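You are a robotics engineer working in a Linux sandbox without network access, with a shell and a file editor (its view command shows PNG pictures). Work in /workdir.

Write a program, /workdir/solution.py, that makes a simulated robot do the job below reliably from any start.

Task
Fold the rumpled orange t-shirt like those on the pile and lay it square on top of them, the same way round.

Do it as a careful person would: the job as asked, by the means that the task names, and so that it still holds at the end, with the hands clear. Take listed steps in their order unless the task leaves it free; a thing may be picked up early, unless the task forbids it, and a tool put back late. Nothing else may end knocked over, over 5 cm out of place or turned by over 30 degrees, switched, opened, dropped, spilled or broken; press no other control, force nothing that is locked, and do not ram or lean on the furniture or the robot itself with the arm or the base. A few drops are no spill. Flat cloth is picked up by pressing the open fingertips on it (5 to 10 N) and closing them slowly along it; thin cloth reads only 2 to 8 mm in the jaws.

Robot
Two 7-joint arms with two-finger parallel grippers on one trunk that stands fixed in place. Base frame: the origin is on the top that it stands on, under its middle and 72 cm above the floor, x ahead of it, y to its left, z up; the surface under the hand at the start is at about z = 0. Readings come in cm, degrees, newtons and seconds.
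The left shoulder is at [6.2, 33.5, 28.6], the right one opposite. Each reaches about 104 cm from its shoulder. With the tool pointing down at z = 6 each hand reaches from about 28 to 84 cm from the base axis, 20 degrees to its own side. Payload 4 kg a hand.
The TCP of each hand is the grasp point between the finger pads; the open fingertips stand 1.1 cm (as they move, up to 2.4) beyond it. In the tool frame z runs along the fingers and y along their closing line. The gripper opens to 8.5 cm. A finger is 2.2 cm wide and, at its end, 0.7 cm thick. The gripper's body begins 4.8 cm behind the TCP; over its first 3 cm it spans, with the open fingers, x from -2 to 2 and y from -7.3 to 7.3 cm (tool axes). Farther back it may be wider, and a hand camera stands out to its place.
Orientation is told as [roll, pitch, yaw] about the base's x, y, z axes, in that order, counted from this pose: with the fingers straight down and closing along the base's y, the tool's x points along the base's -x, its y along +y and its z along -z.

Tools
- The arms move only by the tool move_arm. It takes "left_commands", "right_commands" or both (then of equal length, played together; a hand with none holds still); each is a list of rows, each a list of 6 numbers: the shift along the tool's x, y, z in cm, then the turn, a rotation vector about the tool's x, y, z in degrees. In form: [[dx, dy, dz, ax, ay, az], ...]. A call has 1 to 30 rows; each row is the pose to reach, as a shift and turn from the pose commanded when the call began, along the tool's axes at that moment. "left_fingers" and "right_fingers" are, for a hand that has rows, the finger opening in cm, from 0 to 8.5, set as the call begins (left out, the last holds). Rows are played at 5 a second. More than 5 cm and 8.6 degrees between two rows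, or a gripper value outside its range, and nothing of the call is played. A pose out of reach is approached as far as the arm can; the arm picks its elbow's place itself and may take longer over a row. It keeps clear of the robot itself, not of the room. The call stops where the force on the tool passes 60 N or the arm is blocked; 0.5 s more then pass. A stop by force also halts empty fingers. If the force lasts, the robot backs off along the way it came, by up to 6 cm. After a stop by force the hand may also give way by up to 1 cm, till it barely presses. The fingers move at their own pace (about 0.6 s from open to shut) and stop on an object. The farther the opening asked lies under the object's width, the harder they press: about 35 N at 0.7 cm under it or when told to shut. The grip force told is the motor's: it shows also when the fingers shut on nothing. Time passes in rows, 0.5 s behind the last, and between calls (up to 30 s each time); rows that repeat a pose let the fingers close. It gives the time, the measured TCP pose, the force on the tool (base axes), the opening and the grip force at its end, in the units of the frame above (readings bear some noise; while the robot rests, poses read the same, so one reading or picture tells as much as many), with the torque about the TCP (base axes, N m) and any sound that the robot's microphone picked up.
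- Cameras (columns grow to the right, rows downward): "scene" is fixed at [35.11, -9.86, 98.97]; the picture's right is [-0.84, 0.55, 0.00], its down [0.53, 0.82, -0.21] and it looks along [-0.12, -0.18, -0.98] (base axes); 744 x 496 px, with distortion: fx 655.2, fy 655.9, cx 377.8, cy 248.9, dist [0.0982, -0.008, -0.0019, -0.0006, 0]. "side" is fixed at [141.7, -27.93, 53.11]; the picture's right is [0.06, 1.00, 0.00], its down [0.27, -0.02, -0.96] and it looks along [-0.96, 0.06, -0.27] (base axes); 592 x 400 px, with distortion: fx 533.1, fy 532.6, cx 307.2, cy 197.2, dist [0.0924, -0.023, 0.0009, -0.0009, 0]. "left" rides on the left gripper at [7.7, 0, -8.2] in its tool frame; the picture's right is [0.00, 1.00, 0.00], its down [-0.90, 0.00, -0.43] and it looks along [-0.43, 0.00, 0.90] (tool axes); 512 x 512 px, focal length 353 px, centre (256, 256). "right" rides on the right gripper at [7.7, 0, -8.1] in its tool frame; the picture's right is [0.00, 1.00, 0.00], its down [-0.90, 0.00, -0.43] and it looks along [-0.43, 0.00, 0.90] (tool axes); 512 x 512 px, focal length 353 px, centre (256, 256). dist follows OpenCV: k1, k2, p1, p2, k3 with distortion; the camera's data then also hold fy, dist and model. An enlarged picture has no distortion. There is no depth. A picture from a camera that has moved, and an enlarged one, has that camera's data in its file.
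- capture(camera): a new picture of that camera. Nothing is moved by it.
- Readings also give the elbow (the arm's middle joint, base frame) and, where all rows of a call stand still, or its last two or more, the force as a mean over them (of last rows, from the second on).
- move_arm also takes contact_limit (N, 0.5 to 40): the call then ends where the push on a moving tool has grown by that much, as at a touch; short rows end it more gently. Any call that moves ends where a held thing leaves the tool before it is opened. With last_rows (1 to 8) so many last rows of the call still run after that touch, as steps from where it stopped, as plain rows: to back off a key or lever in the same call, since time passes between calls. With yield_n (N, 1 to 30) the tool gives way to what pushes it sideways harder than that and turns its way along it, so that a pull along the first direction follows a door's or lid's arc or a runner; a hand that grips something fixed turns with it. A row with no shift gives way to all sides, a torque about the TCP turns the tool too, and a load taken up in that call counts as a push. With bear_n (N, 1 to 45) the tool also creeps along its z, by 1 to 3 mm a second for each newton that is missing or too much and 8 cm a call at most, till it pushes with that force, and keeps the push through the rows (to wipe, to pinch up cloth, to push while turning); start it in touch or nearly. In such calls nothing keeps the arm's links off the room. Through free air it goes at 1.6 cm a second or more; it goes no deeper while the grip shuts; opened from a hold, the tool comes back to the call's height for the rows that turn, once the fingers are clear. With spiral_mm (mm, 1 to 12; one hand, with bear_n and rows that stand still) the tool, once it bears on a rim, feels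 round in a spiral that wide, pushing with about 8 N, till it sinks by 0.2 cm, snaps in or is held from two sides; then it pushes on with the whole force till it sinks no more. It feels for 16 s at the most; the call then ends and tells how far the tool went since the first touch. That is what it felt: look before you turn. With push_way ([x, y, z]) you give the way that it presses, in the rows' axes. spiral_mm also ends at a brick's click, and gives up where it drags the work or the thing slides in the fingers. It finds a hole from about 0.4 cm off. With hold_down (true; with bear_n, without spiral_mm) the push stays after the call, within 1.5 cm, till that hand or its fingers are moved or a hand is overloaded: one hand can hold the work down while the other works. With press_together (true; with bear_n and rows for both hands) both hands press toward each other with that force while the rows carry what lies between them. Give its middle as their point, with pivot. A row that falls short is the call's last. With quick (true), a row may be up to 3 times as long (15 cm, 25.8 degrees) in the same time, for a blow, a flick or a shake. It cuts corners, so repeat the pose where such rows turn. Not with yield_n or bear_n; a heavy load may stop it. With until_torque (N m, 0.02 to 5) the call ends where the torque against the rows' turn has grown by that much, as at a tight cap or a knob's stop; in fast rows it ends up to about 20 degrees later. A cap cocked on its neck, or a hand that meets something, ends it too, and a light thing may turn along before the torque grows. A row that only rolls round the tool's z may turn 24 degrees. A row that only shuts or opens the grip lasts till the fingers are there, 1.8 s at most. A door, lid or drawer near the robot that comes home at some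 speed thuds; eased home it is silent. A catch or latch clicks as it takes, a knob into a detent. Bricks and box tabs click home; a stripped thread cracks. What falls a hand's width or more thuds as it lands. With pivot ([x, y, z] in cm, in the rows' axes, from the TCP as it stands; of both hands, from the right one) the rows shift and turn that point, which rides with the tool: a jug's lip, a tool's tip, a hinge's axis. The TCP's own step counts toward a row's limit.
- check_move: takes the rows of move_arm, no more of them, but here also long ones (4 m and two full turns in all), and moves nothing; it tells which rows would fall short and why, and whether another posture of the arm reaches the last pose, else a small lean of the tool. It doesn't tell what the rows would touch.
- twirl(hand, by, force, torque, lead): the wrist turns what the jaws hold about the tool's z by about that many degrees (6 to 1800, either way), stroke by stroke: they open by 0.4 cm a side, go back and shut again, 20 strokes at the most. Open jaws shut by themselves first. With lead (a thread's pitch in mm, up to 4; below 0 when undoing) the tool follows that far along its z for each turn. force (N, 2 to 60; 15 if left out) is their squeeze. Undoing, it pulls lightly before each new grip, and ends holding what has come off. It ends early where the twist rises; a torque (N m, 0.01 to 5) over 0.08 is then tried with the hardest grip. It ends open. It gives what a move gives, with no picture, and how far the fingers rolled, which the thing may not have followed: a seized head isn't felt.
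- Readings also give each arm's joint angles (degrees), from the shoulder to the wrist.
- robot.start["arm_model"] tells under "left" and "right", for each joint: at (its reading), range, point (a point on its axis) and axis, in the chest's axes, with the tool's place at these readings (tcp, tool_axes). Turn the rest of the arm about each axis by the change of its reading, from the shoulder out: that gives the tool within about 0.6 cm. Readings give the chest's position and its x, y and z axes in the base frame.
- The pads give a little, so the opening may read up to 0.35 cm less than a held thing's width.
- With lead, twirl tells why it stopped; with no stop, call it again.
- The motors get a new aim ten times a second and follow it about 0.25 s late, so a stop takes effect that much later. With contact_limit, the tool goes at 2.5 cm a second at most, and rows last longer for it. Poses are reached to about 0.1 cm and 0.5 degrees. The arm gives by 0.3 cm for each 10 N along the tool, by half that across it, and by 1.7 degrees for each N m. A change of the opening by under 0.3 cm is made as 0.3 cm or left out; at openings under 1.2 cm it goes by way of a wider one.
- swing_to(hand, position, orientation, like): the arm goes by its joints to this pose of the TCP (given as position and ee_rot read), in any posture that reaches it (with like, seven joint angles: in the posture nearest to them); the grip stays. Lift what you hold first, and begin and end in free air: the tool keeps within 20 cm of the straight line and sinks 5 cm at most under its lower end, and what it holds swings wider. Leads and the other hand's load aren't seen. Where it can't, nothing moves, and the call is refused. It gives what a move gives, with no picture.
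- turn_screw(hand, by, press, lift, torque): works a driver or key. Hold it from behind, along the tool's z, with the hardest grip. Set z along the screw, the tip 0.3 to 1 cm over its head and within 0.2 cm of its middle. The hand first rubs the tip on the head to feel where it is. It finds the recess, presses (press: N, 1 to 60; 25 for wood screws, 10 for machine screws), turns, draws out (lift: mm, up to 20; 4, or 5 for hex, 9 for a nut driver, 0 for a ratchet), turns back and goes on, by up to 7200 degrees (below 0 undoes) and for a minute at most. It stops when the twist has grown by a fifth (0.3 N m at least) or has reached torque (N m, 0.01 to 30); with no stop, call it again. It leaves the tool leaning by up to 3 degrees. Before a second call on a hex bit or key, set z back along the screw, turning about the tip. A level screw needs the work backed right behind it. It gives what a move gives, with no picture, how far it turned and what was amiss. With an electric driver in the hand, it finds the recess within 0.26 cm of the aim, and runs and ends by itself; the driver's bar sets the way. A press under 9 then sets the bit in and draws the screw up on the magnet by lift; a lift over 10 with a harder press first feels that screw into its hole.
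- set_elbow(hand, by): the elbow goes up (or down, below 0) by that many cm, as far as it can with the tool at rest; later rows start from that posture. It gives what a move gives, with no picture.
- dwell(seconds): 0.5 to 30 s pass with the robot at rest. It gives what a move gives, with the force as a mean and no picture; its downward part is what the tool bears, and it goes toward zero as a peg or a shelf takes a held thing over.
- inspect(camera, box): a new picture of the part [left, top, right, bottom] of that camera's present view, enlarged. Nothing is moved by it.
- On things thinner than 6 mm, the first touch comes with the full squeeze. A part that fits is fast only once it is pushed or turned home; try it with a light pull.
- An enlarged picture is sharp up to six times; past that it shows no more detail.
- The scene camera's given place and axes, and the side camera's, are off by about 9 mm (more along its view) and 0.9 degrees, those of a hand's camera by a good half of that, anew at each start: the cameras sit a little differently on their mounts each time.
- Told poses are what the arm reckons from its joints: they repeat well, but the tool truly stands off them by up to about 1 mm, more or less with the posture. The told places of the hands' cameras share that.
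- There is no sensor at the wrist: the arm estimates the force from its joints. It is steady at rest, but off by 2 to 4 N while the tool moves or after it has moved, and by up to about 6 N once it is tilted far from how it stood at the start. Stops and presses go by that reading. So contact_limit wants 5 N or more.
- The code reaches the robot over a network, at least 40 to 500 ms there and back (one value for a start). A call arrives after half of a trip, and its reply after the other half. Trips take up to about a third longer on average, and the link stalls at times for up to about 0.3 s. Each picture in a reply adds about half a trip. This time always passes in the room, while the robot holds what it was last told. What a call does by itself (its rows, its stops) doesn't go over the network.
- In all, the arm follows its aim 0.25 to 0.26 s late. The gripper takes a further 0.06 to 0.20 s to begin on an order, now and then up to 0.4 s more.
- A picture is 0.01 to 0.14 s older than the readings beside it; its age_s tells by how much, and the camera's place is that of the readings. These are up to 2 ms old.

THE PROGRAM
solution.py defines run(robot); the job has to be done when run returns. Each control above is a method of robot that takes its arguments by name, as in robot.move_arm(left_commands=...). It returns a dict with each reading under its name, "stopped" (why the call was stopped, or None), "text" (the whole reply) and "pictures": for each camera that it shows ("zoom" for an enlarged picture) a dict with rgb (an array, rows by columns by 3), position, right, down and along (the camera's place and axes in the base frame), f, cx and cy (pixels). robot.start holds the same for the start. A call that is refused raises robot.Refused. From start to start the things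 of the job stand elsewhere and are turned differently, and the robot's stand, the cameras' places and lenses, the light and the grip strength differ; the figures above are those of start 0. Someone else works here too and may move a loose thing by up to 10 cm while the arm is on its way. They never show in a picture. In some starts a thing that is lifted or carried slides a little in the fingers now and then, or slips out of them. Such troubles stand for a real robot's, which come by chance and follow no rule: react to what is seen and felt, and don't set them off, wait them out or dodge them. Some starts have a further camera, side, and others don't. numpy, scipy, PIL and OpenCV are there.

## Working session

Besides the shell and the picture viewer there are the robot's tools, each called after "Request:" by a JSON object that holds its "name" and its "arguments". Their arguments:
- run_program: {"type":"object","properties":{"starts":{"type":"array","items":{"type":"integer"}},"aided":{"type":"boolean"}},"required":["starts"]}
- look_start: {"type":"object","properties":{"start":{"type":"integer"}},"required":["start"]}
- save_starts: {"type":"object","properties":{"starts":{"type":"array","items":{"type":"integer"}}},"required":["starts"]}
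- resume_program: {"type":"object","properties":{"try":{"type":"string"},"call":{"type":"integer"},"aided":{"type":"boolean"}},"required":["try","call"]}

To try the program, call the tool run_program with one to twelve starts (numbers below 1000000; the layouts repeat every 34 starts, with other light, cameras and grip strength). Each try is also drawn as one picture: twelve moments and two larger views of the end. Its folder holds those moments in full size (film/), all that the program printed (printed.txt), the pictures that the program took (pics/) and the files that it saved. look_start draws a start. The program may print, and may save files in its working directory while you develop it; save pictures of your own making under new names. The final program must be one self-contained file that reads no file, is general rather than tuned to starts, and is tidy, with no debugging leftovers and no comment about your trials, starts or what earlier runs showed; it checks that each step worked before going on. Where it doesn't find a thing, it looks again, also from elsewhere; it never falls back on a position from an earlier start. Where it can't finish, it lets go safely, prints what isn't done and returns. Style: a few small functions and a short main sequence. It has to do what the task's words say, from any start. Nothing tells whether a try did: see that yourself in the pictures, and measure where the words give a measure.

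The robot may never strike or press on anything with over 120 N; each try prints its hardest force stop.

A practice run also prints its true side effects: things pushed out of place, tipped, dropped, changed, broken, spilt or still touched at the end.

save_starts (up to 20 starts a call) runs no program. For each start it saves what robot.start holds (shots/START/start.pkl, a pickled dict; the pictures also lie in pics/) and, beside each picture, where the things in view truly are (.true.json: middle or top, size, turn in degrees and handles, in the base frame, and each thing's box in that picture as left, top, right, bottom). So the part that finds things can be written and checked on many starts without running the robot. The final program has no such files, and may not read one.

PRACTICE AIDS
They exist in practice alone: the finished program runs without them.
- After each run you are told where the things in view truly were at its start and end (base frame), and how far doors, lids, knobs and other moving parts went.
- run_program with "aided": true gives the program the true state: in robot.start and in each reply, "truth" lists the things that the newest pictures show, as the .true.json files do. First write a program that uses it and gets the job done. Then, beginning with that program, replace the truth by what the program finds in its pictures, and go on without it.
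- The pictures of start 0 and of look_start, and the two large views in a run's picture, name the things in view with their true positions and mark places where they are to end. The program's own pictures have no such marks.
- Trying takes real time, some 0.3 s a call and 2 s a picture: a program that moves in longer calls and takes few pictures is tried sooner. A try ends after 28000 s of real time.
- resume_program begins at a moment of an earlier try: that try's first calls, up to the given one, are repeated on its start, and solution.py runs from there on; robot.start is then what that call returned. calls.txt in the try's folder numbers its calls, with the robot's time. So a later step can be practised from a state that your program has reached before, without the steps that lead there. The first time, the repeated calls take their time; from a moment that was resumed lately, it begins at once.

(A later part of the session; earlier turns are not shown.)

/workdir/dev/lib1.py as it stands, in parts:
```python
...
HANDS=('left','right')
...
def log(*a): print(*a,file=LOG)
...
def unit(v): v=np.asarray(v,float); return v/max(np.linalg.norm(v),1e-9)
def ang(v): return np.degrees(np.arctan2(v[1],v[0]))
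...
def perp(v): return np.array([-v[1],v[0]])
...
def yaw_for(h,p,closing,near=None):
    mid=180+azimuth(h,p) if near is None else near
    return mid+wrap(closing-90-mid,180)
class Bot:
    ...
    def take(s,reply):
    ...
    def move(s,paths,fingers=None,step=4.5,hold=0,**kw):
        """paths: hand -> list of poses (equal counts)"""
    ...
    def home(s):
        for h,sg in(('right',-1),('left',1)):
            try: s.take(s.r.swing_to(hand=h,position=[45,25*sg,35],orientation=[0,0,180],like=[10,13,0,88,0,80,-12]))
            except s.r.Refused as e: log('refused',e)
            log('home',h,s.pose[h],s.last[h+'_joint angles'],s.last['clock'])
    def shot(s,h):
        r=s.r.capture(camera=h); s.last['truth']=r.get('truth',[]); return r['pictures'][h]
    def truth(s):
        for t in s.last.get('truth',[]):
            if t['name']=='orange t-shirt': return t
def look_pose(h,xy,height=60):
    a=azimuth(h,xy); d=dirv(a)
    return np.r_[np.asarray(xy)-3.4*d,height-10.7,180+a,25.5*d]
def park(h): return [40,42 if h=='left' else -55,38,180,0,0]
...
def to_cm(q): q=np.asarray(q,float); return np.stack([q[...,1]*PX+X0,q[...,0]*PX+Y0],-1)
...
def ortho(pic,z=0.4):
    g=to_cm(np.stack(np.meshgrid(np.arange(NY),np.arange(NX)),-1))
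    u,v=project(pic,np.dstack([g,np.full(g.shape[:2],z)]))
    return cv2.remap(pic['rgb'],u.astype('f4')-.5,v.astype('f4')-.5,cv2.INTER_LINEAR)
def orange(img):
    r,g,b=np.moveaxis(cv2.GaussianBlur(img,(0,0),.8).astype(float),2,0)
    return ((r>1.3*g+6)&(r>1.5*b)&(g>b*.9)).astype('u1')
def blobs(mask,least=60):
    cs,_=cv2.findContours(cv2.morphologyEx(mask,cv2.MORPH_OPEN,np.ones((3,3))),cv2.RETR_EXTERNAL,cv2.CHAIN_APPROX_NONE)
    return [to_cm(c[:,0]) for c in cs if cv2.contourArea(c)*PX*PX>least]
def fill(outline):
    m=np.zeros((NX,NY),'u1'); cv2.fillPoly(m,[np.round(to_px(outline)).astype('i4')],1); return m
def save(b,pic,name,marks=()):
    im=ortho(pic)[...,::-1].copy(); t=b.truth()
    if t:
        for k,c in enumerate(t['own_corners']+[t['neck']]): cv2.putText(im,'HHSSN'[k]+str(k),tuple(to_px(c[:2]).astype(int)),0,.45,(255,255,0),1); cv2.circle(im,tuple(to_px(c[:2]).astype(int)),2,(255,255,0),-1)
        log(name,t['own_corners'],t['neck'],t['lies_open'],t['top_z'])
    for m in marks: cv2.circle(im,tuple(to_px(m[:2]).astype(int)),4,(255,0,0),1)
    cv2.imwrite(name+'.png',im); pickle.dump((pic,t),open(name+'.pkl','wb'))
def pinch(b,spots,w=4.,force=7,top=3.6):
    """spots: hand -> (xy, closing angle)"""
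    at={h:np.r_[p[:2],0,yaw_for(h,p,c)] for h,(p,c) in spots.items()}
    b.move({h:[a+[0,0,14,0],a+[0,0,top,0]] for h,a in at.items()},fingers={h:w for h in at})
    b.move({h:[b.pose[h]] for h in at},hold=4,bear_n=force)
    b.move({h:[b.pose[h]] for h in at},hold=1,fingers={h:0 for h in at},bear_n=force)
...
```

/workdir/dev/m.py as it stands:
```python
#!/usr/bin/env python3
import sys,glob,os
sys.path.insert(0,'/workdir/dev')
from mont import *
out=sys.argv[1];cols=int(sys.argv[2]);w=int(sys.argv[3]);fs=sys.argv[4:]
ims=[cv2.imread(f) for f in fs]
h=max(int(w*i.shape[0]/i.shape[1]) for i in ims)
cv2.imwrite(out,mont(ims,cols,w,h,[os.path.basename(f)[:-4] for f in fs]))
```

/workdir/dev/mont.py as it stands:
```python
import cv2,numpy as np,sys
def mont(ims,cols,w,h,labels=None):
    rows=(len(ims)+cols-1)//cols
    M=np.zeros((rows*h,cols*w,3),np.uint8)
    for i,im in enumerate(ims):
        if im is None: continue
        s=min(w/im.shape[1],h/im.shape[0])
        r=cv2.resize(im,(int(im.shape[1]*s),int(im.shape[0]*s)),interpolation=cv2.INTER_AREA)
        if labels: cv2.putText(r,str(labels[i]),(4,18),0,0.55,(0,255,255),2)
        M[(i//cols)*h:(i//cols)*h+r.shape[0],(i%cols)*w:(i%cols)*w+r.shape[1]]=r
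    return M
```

View /workdir/dev/v.png

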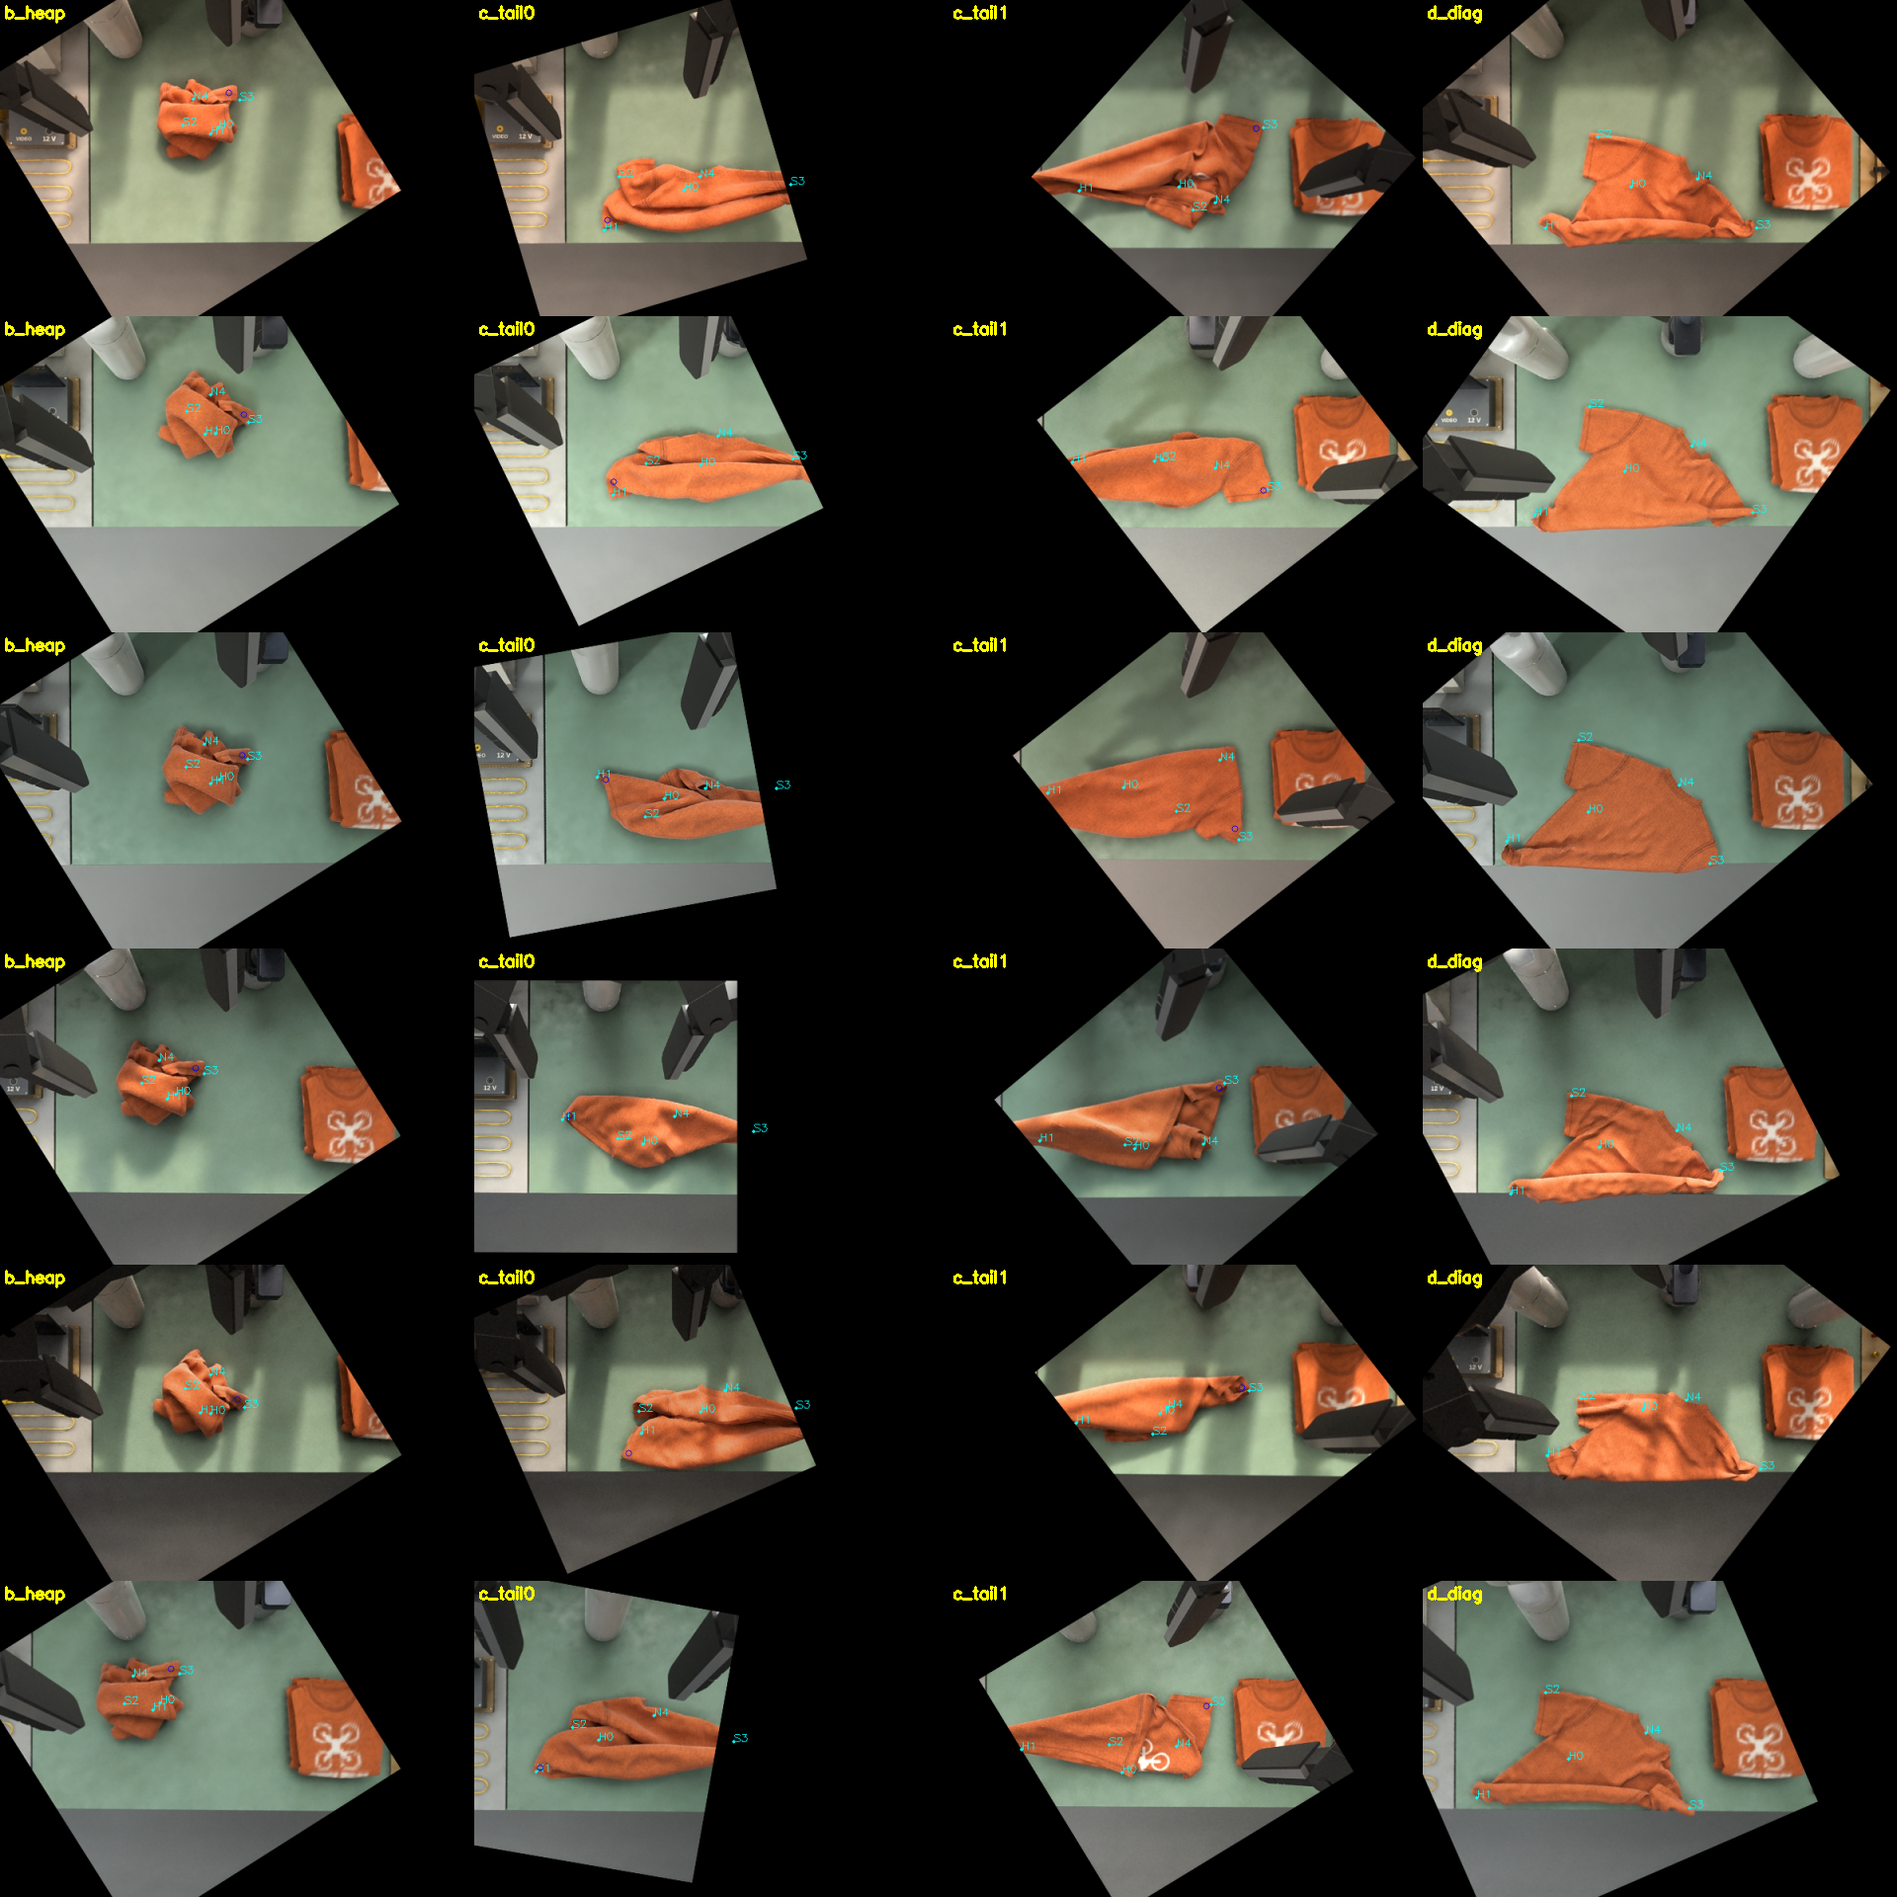

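```bash
cd /workdir
python3 - <<'E'
s=open('dev/lib1.py').read()
i=s.index('def pinch')
s=s[:i]+'''def pinch(b,spots,w=4.,force=7,top=3.2,hover=12):
    """spots: hand -> (xy, closing angle[, lean])"""
    at={h:np.r_[s[0][:2],0,yaw_for(h,s[0],s[1]),s[2] if len(s)>2 else [0,0]] for h,s in spots.items()}
    up=lambda z:np.array([0,0,z,0,0,0])
    b.move({h:[a+up(hover),a+up(top)] for h,a in at.items()},fingers={h:w for h in at})
    b.move({h:[b.pose[h]] for h in at},hold=3,bear_n=force)
    b.move({h:[b.pose[h]+up(z) for z in (.05,.1,.15,.18)] for h in at},fingers={h:0 for h in at})
def let_go(b,hands,w=5,rise=10):
    up=lambda z:np.array([0,0,z,0,0,0])
    b.move({h:[b.pose[h]+up(z) for z in (.05,.1,.15,rise)] for h in hands},fingers={h:w for h in hands})
def untwist(b):
    for h,sg in(('right',-1),('left',1)):
        if abs(b.last[h+'_joint angles'][2])>75:
            try: b.take(b.r.swing_to(hand=h,position=[42,33*sg,35],orientation=[0,0,180],like=[0,13,0,88,0,80,0])); log('untwist',h,b.last['clock'])
            except b.r.Refused as e: log('refused',e)
'''
open('dev/lib1.py','w').write(s)
E
cat > solution.py <<'E'
import sys,os
sys.path.insert(0,'/workdir/dev')
from lib1 import *
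OTHER={'left':'right','right':'left'}
V=[0,1,5,9,16,20].index(int(os.getcwd().split('start')[-1]))
def nearest_blob(pic,p):
    return min(blobs(orange(ortho(pic))),key=lambda o:np.linalg.norm(o-p,axis=1).min())
def inward(o,tip,d=2.0):
    m=fill(o); g=to_cm(np.argwhere(m)[:,::-1]); g=g[np.linalg.norm(g-tip,axis=1)<5]
    u=unit(g.mean(0)-tip); return tip+d*u,ang(u)
def lay_tail(b,h,yc,xl):
    sg=1 if h=='left' else -1; o=OTHER[h]
    p=b.pose[h]
    y0,y1=yc-sg*22,yc+sg*26
    b.move({h:[[p[0],p[1],25,p[3]],[xl,y0,54,p[3]],[xl,y1,14,p[3]]]})
def view(b,name,c,h='left',H=58):
    o=OTHER[h]
    b.move({o:[park(o)],h:[look_pose(h,c,H)]},fingers={'left':8.5,'right':8.5})
    pic=b.shot(h); save(b,pic,name)
    t=b.truth(); return pic,np.array(t['own_corners'])[:,:2],np.array(t['neck'])[:2]
def run(robot):
    b=Bot(robot); b.home()
    b.move({'left':[look_pose('left',[36,25],50)],'right':[look_pose('right',[34,-18],50)]})
    pl=b.shot('left'); save(b,pl,'a_pile'); pr=b.shot('right')
    pile=max(blobs(orange(ortho(pl,4))),key=lambda o:o[:,1].mean() if len(o)>350 else -99)
    y0=pile[:,1].min()-4; yc=y0-27; xe=pile[:,0].max()+9; xl=xe-19; log('yc',yc,xe)
    heap=nearest_blob(pr,[28,yc-8]); c=heap.mean(0)
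    tip=heap[np.argmax(np.linalg.norm(heap-c,axis=1))]
    p,a=inward(heap,tip,2.5); save(b,pr,'b_heap',[p])
    b.move({'right':[park('right')]})
    pinch(b,{'left':(p,a+90)},top=3.4)
    lay_tail(b,'left',yc,xl)
    b.move({'right':[look_pose('right',[xl,yc-14],45)]})
    pic=b.shot('right'); bl=nearest_blob(pic,[xl,yc])
    tip=bl[np.argmax(np.linalg.norm(bl-b.pose['left'][:2],axis=1))]; p,a=inward(bl,tip)
    save(b,pic,'c_tail',[p])
    pinch(b,{'right':(p,a+90)})
    span=np.linalg.norm(b.pose['left'][:3]-b.pose['right'][:3])+2; log('span',span)
    yl,yr=b.pose['left'][3],b.pose['right'][3]
    def both(x,z,s): return {'left':[x,-31+s,z,yl],'right':[x,-31,z,yr]}
    path=[both(xe-32,38,span),both(xe-6,10,span),both(xe-3,5,span)]
    b.move({h:[q[h] for q in path] for h in HANDS})
    let_go(b,['left'])
    b.move({'left':[look_pose('left',[xe-22,-5],50)]},fingers={'left':8.5})
    pic=b.shot('left'); S=np.array(b.truth()['own_corners'][2])[:2]
    bl=nearest_blob(pic,S); tip=bl[np.argmin(np.linalg.norm(bl-S,axis=1))]; p,a=inward(bl,tip,2.5)
    save(b,pic,'d_diag',[p])
    edge=ang(p-b.pose['right'][:2])
    pinch(b,{'left':(p,edge+(90 if V%2 else 0))})
    yl=b.pose['left'][3]+90-edge; yr=b.pose['right'][3]
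    gap=np.linalg.norm(b.pose['left'][:2]-b.pose['right'][:2]); log('gap',gap)
    dy=np.sqrt(gap**2-7**2)
    def both(x,z,dx,dz): return {'left':[x+dx,y0-42+dy,z+dz,yl],'right':[x,y0-42,z,yr]}
    xf=min(xe-2,52)
    path=[both(xf-8,20,-3,5),both(xf-33,40,0,7),both(xf-4,8,4,5),both(xf,4,7,0)]
    b.move({h:[q[h] for q in path] for h in HANDS})
    let_go(b,HANDS)
    pic,C,N=view(b,'e_flat',[xf-16,y0-20])
    untwist(b)
    # flip with the far fold
    H,S=C[0],C[3]; u=unit(N-(C[0]+C[1])/2); v=unit(perp(u)); v=v*np.sign(v@(C[0]-C[1]))
    ph=H+1.8*u-1.8*v; ps=S-1.8*v-2.5*u
    cl=ang(u)+(90 if V%2 else 0)
    pinch(b,{'left':(ps,cl),'right':(ph,cl)},w=[4,4,3,3,2.5,2.5][V])
    yl=b.pose['left'][3]+90-ang(u); yr=b.pose['right'][3]+90-ang(u)
    dy=(ps-ph)@u+.5; lead=(ps-ph)@v; log('dy,lead',dy,lead)
    path=[both(ph[0],20,-lead/2,lead/2),both(xf-33,40,0,lead),both(xf-4,8,lead*.6,lead*.7),both(xf,4,lead,0)]
    if xe>55: path=path[:2]+[both(xf-8,8,lead*.6,lead*.7),both(xf-4,3.5,lead,0)]
    b.move({h:[q[h] for q in path] for h in HANDS})
    let_go(b,HANDS)
    pic,C,N=view(b,'f_flat',[xf-16,y0-20])
E
```

```text
(no output)
```

Request:
{"name": "run_program", "arguments": {"starts": [0,1,5,9,16,20], "aided": true}}

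```text
start 0: the program ran to its end; ended at 113 s after 36 calls; force stops 0; side effects: none; picture: runs/007_start0/film.png
truly, at the start (base frame, cm): orange t-shirt middle [26.2, -14.8, 3.3], its own corners (two of the hem, then the upper outer ends) [[27.3, -9.8, 3.5], [28.9, -11.7, 0.1], [26.7, -18.8, 0.1], [20.3, -4.3, 1.1]], the middle of its top edge [20.0, -16.1, 0.2], 17% lying open; folded orange t-shirt middle [37.0, 32.3, 3.1], turned 91.0 degrees
truly, at the end (base frame, cm): orange t-shirt middle [41.9, -10.4, 1.3], its own corners (two of the hem, then the upper outer ends) [[39.3, -28.3, 2.0], [40.5, -31.7, 0.2], [28.5, -1.0, 0.1], [32.9, -3.5, 0.5]], the middle of its top edge [41.7, -6.0, 0.6], 37% lying open

start 1: the program ran to its end; ended at 134 s after 41 calls; force stops 0; side effects: none; picture: runs/007_start1/film.png
truly, at the start (base frame, cm): orange t-shirt middle [20.8, -14.1, 3.3], its own corners (two of the hem, then the upper outer ends) [[24.6, -10.6, 3.5], [24.8, -13.1, 0.1], [19.0, -17.7, 0.1], [21.8, -2.1, 1.1]], the middle of its top edge [14.9, -11.7, 0.2], 17% lying open
truly, at the end (base frame, cm): orange t-shirt middle [39.8, 0.8, 2.6], its own corners (two of the hem, then the upper outer ends) [[46.3, 9.7, 0.2], [49.1, -1.4, -2.7], [49.4, 1.7, -2.3], [23.3, -0.9, 0.1]], the middle of its top edge [31.9, -0.9, 2.3], 23% lying open; folded orange t-shirt middle [27.0, 32.3, 3.1], turned 91.0 degrees; folded orange t-shirt middle [26.2, 31.8, 1.0], turned 89.0 degrees

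start 5: the program ran to its end; ended at 93 s after 35 calls; force stops 0; side effects: none; picture: runs/007_start5/film.png
truly, at the start (base frame, cm): orange t-shirt middle [29.7, -14.0, 3.3], its own corners (two of the hem, then the upper outer ends) [[32.2, -9.5, 3.5], [33.2, -11.8, 0.1], [29.0, -18.0, 0.1], [27.1, -2.3, 1.1]], the middle of its top edge [23.4, -13.4, 0.2], 18% lying open
truly, at the end (base frame, cm): orange t-shirt middle [35.4, -6.6, 0.9], its own corners (two of the hem, then the upper outer ends) [[47.5, -30.6, 0.3], [29.4, -27.7, 0.2], [22.5, 4.8, 0.1], [32.1, 2.1, 2.2]], the middle of its top edge [34.5, 2.9, 0.7], 69% lying open

start 9: the program ran to its end; ended at 112 s after 35 calls; force stops 0; side effects: none; picture: runs/007_start9/film.png
truly, at the start (base frame, cm): orange t-shirt middle [29.5, -25.1, 3.3], its own corners (two of the hem, then the upper outer ends) [[31.9, -20.5, 3.5], [33.0, -22.8, 0.1], [29.0, -29.1, 0.1], [26.6, -13.4, 1.1]], the middle of its top edge [23.2, -24.7, 0.2], 17% lying open; folded orange t-shirt middle [37.0, 22.3, 3.1], turned 91.0 degrees
truly, at the end (base frame, cm): orange t-shirt middle [27.6, -16.1, 2.2], its own corners (two of the hem, then the upper outer ends) [[7.6, -16.9, 0.2], [31.4, -19.7, 0.2], [22.7, -11.5, 1.0], [23.6, -17.6, 3.7]], the middle of its top edge [33.8, -8.8, 0.6], 25% lying open

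start 16: the program ran to its end; ended at 92 s after 34 calls; force stops 0; side effects: club tee on the floor; pressed on the robot itself with the arm or base; picture: runs/007_start16/film.png
truly, at the start (base frame, cm): orange t-shirt middle [28.4, -14.8, 3.3], its own corners (two of the hem, then the upper outer ends) [[32.6, -11.8, 3.5], [32.5, -14.3, 0.1], [26.2, -18.1, 0.1], [31.0, -3.1, 1.1]], the middle of its top edge [22.9, -11.7, 0.2], 18% lying open
truly, at the end (base frame, cm): orange t-shirt middle [54.9, 0.4, -69.9], its own corners (two of the hem, then the upper outer ends) [[56.3, 4.7, -71.8], [54.2, 9.9, -71.8], [55.7, -8.7, -71.9], [61.7, -13.8, -71.9]], the middle of its top edge [68.0, 2.1, -70.8], 25% lying open

start 20: the program ran to its end; ended at 90 s after 35 calls; force stops 0; side effects: none; picture: runs/007_start20/film.png
truly, at the start (base frame, cm): orange t-shirt middle [25.2, -29.5, 3.3], its own corners (two of the hem, then the upper outer ends) [[25.9, -24.5, 3.5], [27.7, -26.3, 0.1], [26.0, -33.5, 0.1], [18.5, -19.5, 1.1]], the middle of its top edge [19.1, -31.3, 0.2], 17% lying open; folded orange t-shirt middle [32.0, 17.3, 3.1], turned 91.0 degrees; folded orange t-shirt middle [31.2, 16.8, 1.0], turned 89.0 degrees
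truly, at the end (base frame, cm): orange t-shirt middle [31.9, -32.2, 2.4], its own corners (two of the hem, then the upper outer ends) [[29.5, -16.8, 0.3], [36.8, -40.9, 0.2], [21.0, -40.7, 0.1], [45.1, -36.5, 1.9]], the middle of its top edge [24.3, -31.6, 6.8], 27% lying open
```

```bash
cd /workdir; grep -h -E "SHORT|span|gap|lead|untw|refus|stopped|flat" runs/007_start{0,1,5,9,16,20}/log.txt | cut -c1-200; cd dev; ./m.py v.png 4 480 $(for s in 0 1 5 9 16 20; do ls ../runs/007_start$s/[c-f]_*.png; done)
```

```text
span 49.38763235275635
gap 25.666797618713556
e_flat [[32.9, -27.0, 0.2], [50.3, -22.5, 1.6], [60.9, -0.8, -6.8], [32.2, -1.5, 0.8]] [40.0, 9.3, 0.2] 0.64 3.6
dy,lead 21.704750654072196 -0.49768873164250416
f_flat [[39.3, -28.3, 2.0], [40.5, -31.7, 0.2], [28.5, -1.0, 0.1], [32.9, -3.5, 0.5]] [41.7, -6.0, 0.6] 0.37 5.5
span 52.79244136680181
gap 39.4472369121083
e_flat [[44.4, 17.0, 0.2], [48.7, 13.1, -0.9], [50.3, 16.7, -0.5], [21.5, 18.5, 0.1]] [26.9, 11.5, 3.0] 0.27 7.5
untwist left 115.8
dy,lead 18.46851877842045 5.547348142593518
  mv l [ 32.5   1.8  14.5 -21.9   1.8   6.7] err 10.21 F [0.5, -0.2, -1.7] w 0.29 n 15 t 129.8(+2.1) real 20 stopped in row 7 (right hand): the arm was blocked (hand on the other  [  93   39   63  105
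  mv r [ 47.3  -0.8  14.6 338.6   4.1   4.5] err 20.14 F [-0.5, 1.3, -0.8] w 0.4 n 15 t 129.8(+2.1) real 20 stopped in row 7 (right hand): the arm was blocked (hand on the other  [ 20  37 -26  90  19 
SHORT ['left hand out of reach, approached as far as the arm can: row 5 (row 5: joint 6, 7 at its end (1 is at the shoulder); short by 0.5 cm and 3.0 degrees)']
f_flat [[46.3, 9.7, 0.2], [49.1, -1.4, -2.7], [49.4, 1.7, -2.3], [23.3, -0.9, 0.1]] [31.9, -0.9, 2.3] 0.23 9.0
span 51.069548601958836
gap 32.10996729988992
e_flat [[23.0, -33.4, 0.2], [48.9, -30.6, 0.4], [55.9, 1.6, -10.9], [28.8, 4.8, 0.1]] [40.0, 10.8, 0.5] 0.75 3.3
dy,lead 34.77650748997579 -2.1755619678238345
f_flat [[47.5, -30.6, 0.3], [29.4, -27.7, 0.2], [22.5, 4.8, 0.1], [32.1, 2.1, 2.2]] [34.5, 2.9, 0.7] 0.69 4.1
span 45.60294141454221
gap 20.68635298935025
e_flat [[22.0, -34.3, 2.2], [47.9, -34.2, 1.4], [61.7, -14.2, -1.7], [30.7, -10.7, 0.1]] [36.3, -9.3, 1.4] 0.56 5.4
dy,lead 20.235582720950923 -7.412203671265755
f_flat [[7.6, -16.9, 0.2], [31.4, -19.7, 0.2], [22.7, -11.5, 1.0], [23.6, -17.6, 3.7]] [33.8, -8.8, 0.6] 0.25 6.1
SHORT ['left hand out of reach, approached as far as the arm can: row 17 (row 17: the arm would meet the other arm; short by 2.1 cm and 4.0 degrees)']
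  mv r [ 27.7 -27.3  33.8 196.6  14.3  16.2] err 3.20 F [-0.3, -1.6, -0.6] w 8.52 n 8 t 37.0(+2.6) real 36 stopped in row 8 (left hand): the arm was blocked (hand on the other a [ 12 -24  12 122 -11  
  mv r [ 22.6 -21.3  29.8 216.3   8.7  14.7] err 46.11 F [-10.5, -0.2, -6.7] w 4.05 n 16 t 40.1(+3.1) real 49 stopped in row 4 (left hand): the arm was blocked (hand on the other a [ 41 -26  11 128  -
  mv r [ 23.2 -21.5  30.3 215.    8.5  15.8] err 0.84 F [-1.1, -1.0, 1.2] w 4.05 n 4 t 41.2(+1.1) real 19 stopped in row 2 (left hand): the arm was blocked (hand on the other a [ 41 -26  14 128  -4  6
span 20.93447120993877
gap 29.2701639899745
e_flat [[56.3, 4.7, -71.8], [54.2, 9.9, -71.8], [55.7, -8.7, -71.9], [61.7, -13.8, -71.9]] [68.0, 2.1, -70.8] 0.25 -63.7
  mv l [47.6 -6.6 25.4 89.7  4.9 -7.9] err 25.91 F [-0.8, -0.1, -0.8] w 2.52 n 18 t 77.2(+3.7) real 7 stopped in row 12 (left hand): the arm was blocked (arm near the other [ 15  42 -54  72  34  72  2
  mv r [ 51.5 -17.7  22.  221.6  -0.3  -0.1] err 30.89 F [-2.4, -0.8, 0.0] w 2.49 n 18 t 77.2(+3.7) real 7 stopped in row 12 (left hand): the arm was blocked (arm near the other [ 38  29  32  87 -16  
dy,lead 8.18653061481523 15.090827804335232
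  mv l [ 61.8   2.6  24.8 141.4  27.5  17.5] err 48.43 F [-5.1, -5.3, 0.6] w 0.0 n 30 t 84.7(+3.8) real 8 stopped in row 10 (right hand): the arm was blocked (forearm on the ot [ 33  42 -19  66  47  7
  mv r [ 66.4 -16.4  21.7 250.7  -2.7  -4.4] err 47.94 F [0.5, 1.9, 6.7] w 0.0 n 30 t 84.7(+3.8) real 8 stopped in row 10 (right hand): the arm was blocked (forearm on the ot [ 28  54  36  42 -24  92 
SHORT ['the right forearm leant on something, up to 46 N']
f_flat [[56.3, 4.7, -71.8], [54.2, 9.9, -71.8], [55.7, -8.7, -71.9], [61.7, -13.8, -71.9]] [68.0, 2.1, -70.8] 0.25 -63.7
SHORT ['left hand out of reach, approached as far as the arm can: row 15 (row 15: the arm would meet the other arm; short by 3.8 cm and 7.0 degrees)']
SHORT ['right hand out of reach, approached as far as the arm can: row 3 (row 3: the arm would meet the other arm; short by 3.5 cm and 4.0 degrees)']
SHORT ['right hand out of reach, approached as far as the arm can: row 1 (row 1: the arm would meet the other arm; short by 1.8 cm and 4.0 degrees)']
span 18.334154401131393
SHORT []
SHORT ['left hand out of reach, approached as far as the arm can: row 7 (row 7: the arm would meet the other arm; short by 2.7 cm and 4.0 degrees)']
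gap 27.60065397775929
SHORT ['left hand out of reach, approached as far as the arm can: row 9 (row 9: joint 6, 7 at its end (1 is at the shoulder); short by 0.6 cm and 9.0 degrees)']
SHORT ['left hand out of reach, approached as far as the arm can: row 4 (row 4: joint 6, 7 at its end (1 is at the shoulder); short by 2.2 cm and 0.0 degrees)']
SHORT ['left hand out of reach, approached as far as the arm can: row 1 (row 1: joint 6, 7 at its end (1 is at the shoulder); short by 1.2 cm and 7.0 degrees)']
e_flat [[25.0, -17.8, 0.1], [37.9, -39.3, 0.2], [21.8, -39.5, 0.9], [50.6, -15.2, 1.6]] [29.1, -15.5, 1.3] 0.31 6.4
untwist left 74.9
dy,lead -5.778144339097766 -25.65554413715865
  mv l [ 42.3 -37.8   5.8  92.5   8.5 -16.2] err 19.51 F [-2.2, -1.8, 1.9] w 0.41 n 27 t 84.2(+2.0) real 40 stopped in row 7 (left hand): the arm was blocked (arm near the other  [ 58  71 -18  34  20 
  mv r [ 26.4 -32.8  15.7 273.   -1.    0.1] err 26.63 F [1.2, -0.6, -0.6] w 0.15 n 27 t 84.2(+2.0) real 40 stopped in row 7 (left hand): the arm was blocked (arm near the other  [  0   0   0 138   0 
f_flat [[29.5, -16.8, 0.3], [36.8, -40.9, 0.2], [21.0, -40.7, 0.1], [45.1, -36.5, 1.9]] [24.3, -31.6, 6.8] 0.27 8.1
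```

View /workdir/dev/v.png

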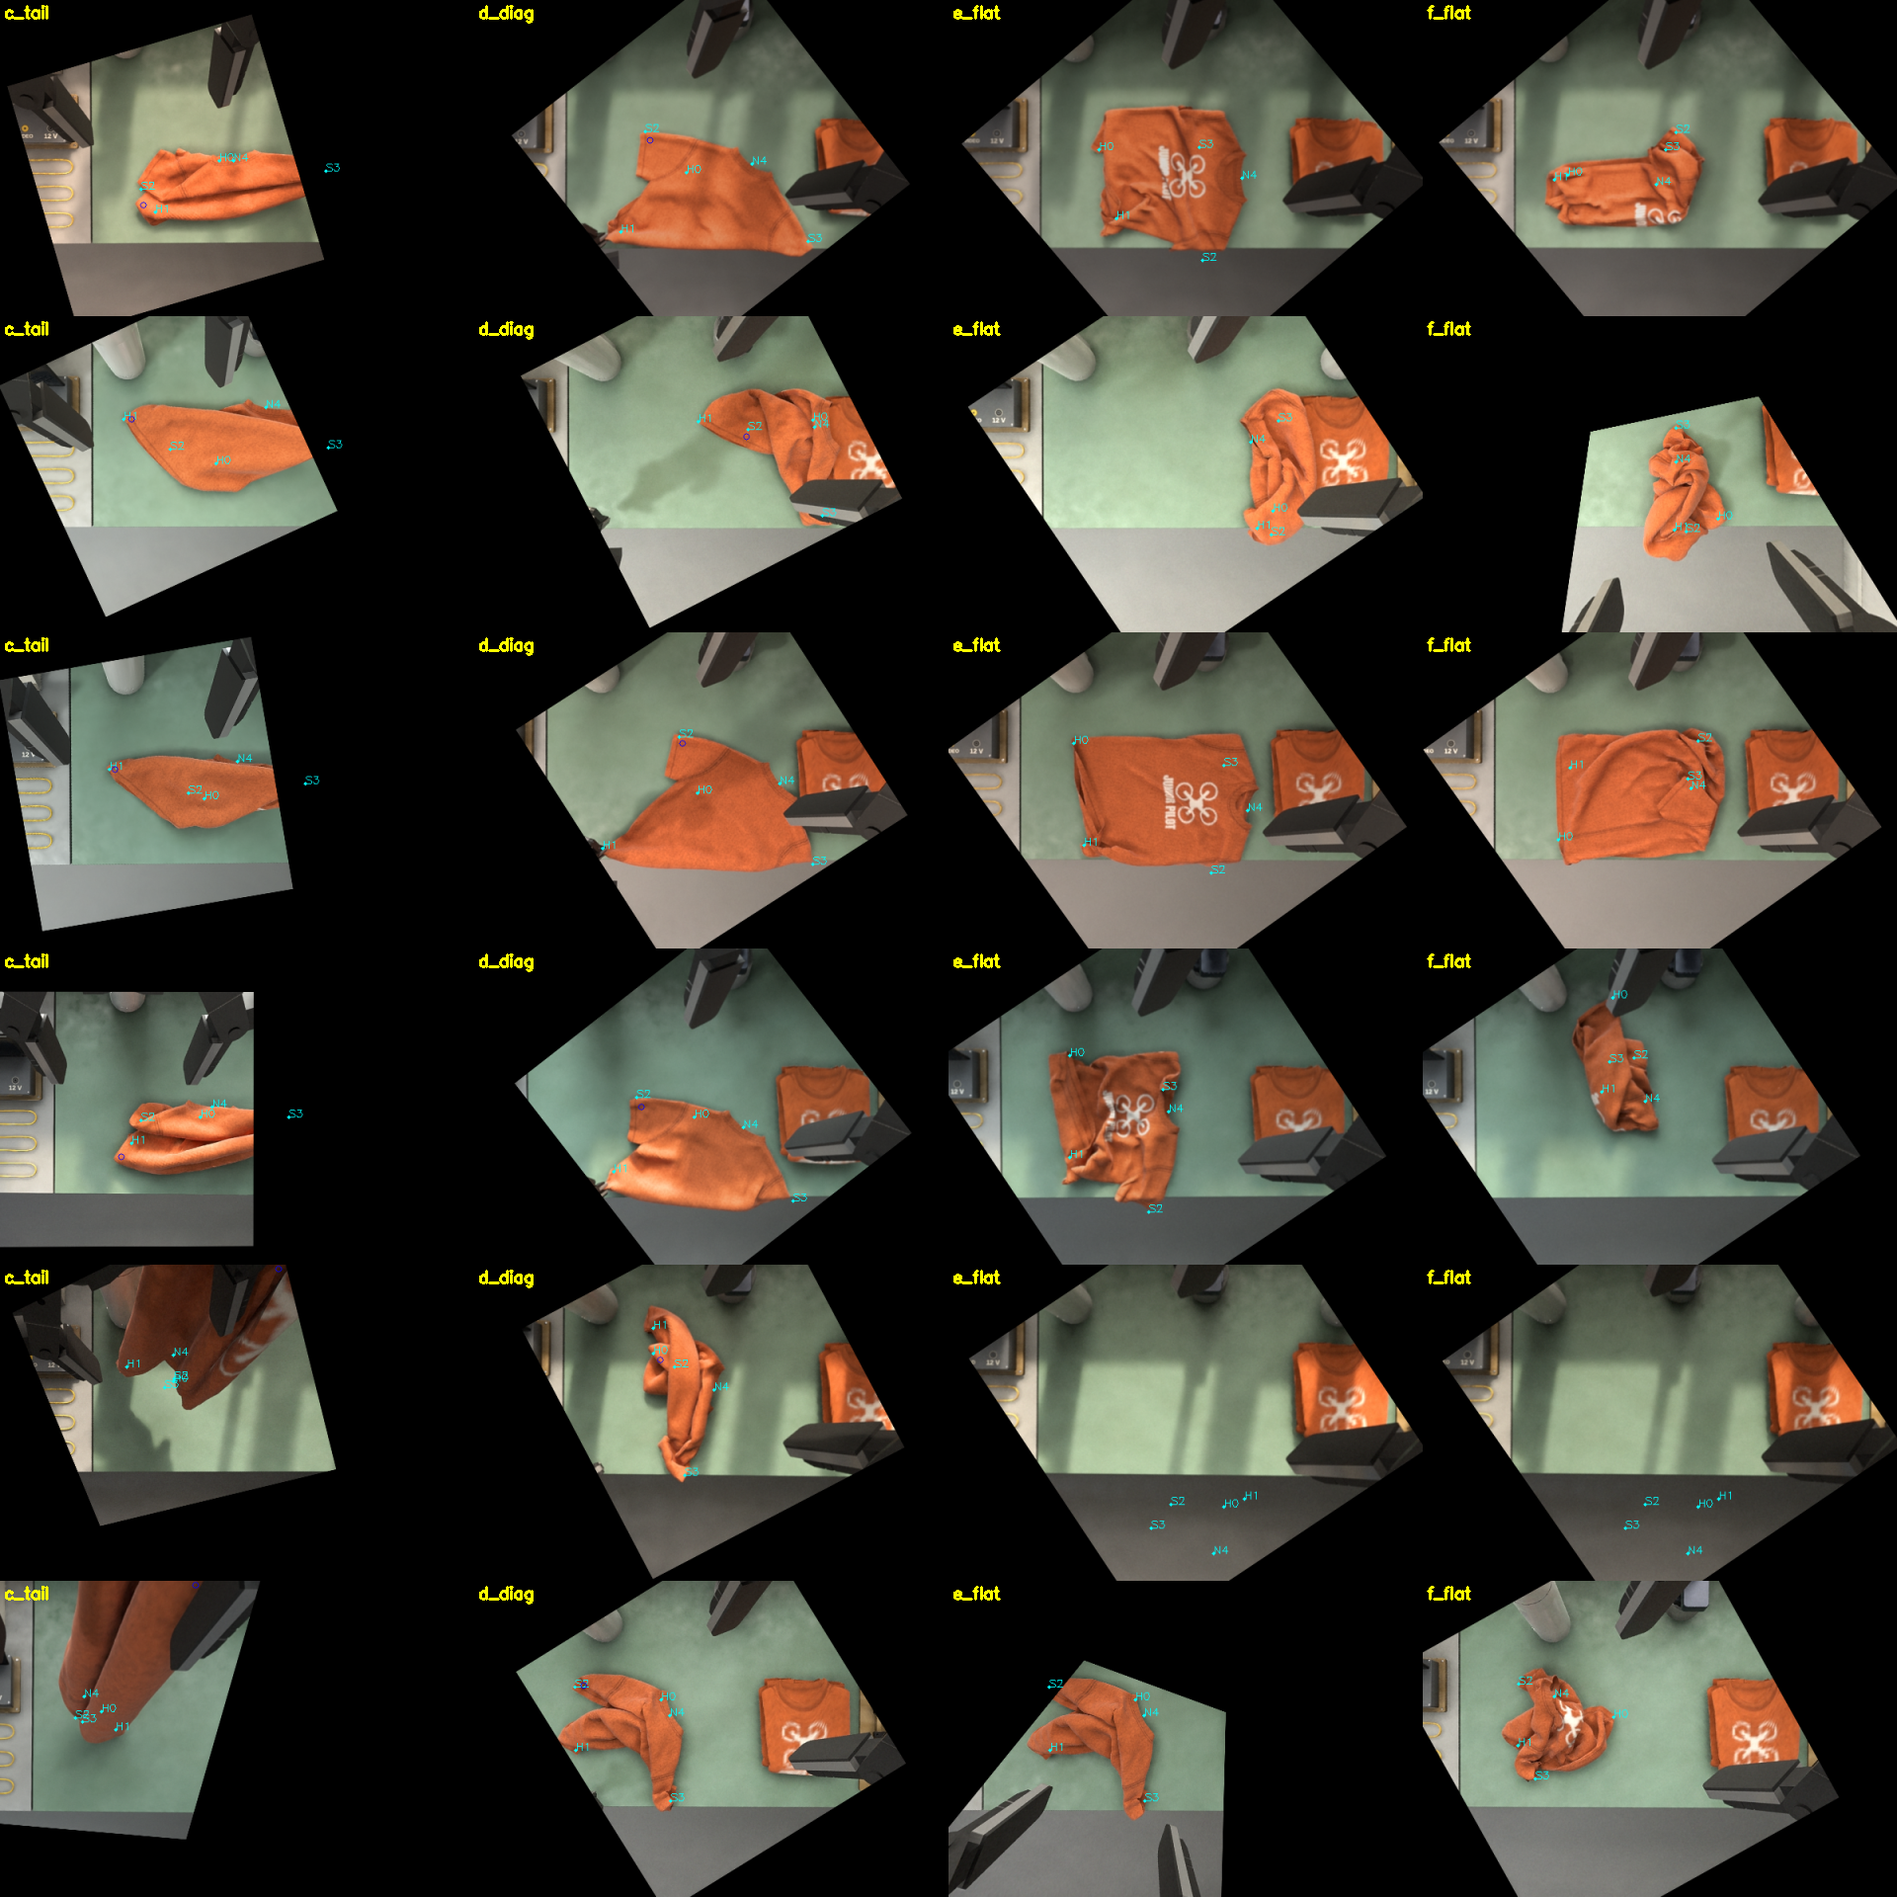

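```bash
cd /workdir/dev; cat > zoom.py <<'E'
import sys,pickle,numpy as np,cv2,os
sys.path.insert(0,'/workdir/dev')
from mont import mont
def zoom(f,x0,x1,y0,y1,px=0.08,z=0.4,grid=True):
    pic,t=pickle.load(open(f,'rb'))
    X,Y=np.meshgrid(np.arange(x0,x1,px),np.arange(y0,y1,px),indexing='ij')
    d=np.dstack([X,Y,np.full_like(X,z)])-pic['position'];w=d@pic['along']
    im=cv2.remap(pic['rgb'],(pic['cx']-.5+pic['f']*(d@pic['right'])/w).astype('f4'),(pic['cy']-.5+pic['f']*(d@pic['down'])/w).astype('f4'),cv2.INTER_CUBIC)[...,::-1].copy()
    if grid:
      for x in range(int(np.ceil(x0/5))*5,int(x1),5):
        cv2.putText(im,str(x),(0,int((x-x0)/px)+4),0,.4,(255,255,255),1)
        for y in range(int(np.ceil(y0/5))*5,int(y1),5):
            cv2.circle(im,(int((y-y0)/px),int((x-x0)/px)),1,(255,255,255),-1)
      for y in range(int(np.ceil(y0/5))*5,int(y1),5): cv2.putText(im,str(y),(int((y-y0)/px)-8,im.shape[0]-4),0,.4,(255,255,255),1)
    if t:
        for c in t['own_corners']+[t['neck']]: cv2.circle(im,(int((c[1]-y0)/px),int((c[0]-x0)/px)),3,(255,255,0),-1)
    return im
E
python3 -c "
from zoom import *
a=zoom('../runs/007_start5/e_flat.pkl',15,58,-42,22);b=zoom('../runs/006_start5/d_diag.pkl',15,58,-48,16);c=zoom('../runs/007_start5/f_flat.pkl',15,58,-42,22);d=zoom('../runs/007_start5/a_pile.pkl',10,53,-5,59,z=4)
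cv2.imwrite('v.png',mont([a,b,c,d],2,800,538))"; grep -h "mv r" ../runs/007_start1/log.txt | sed -n 3,9p | cut -c1-150
```

```text
  mv r [ 25.3 -24.   34.3 204.6  23.   10.8] err 0.04 F [-1.1, -1.9, -0.1] w 8.52 n 8 t 37.7(+2.4) real 24  [  9 -34  -4 125  -8  63  13]
  mv r [ 24.6 -25.4  30.2 214.7  18.8   8.7] err 0.07 F [-0.8, -0.5, -0.2] w 4.04 n 30 t 44.8(+7.1) real 66  [ 13 -31  -1 131  -5  59  21]
  mv r [ 23.7 -26.8  26.  223.9  14.4   6.8] err 0.05 F [1.8, -0.4, 0.1] w 4.04 n 30 t 51.4(+6.6) real 62  [ 16 -27   1 136  -2  55  29]
  mv r [ 22.9 -28.4  21.8 233.7  10.2   4.6] err 0.06 F [1.2, -1.6, -0.3] w 4.04 n 30 t 58.1(+6.7) real 64  [ 19 -22   5 141   0  49  39]
  mv r [ 22.1 -29.7  17.6 243.4  -4.9   0.9] err 0.05 F [0.1, -0.8, -1.1] w 4.04 n 30 t 64.8(+6.7) real 65  [ 22  -5  13 139   0  50  54]
  mv r [ 21.4 -31.2  13.4 253.  -14.8  -1.2] err 0.06 F [-1.1, -0.8, 0.3] w 4.04 n 30 t 71.4(+6.6) real 67  [ 18   9  14 139  -2  46  71]
  mv r [ 21.  -31.7   3.2 256.4 -23.1  -2.4] err 0.10 F [0.8, -0.8, 4.3] w 4.04 n 12 t 74.5(+3.1) real 31  [ 13  35  11 139 -10  29  83]
```

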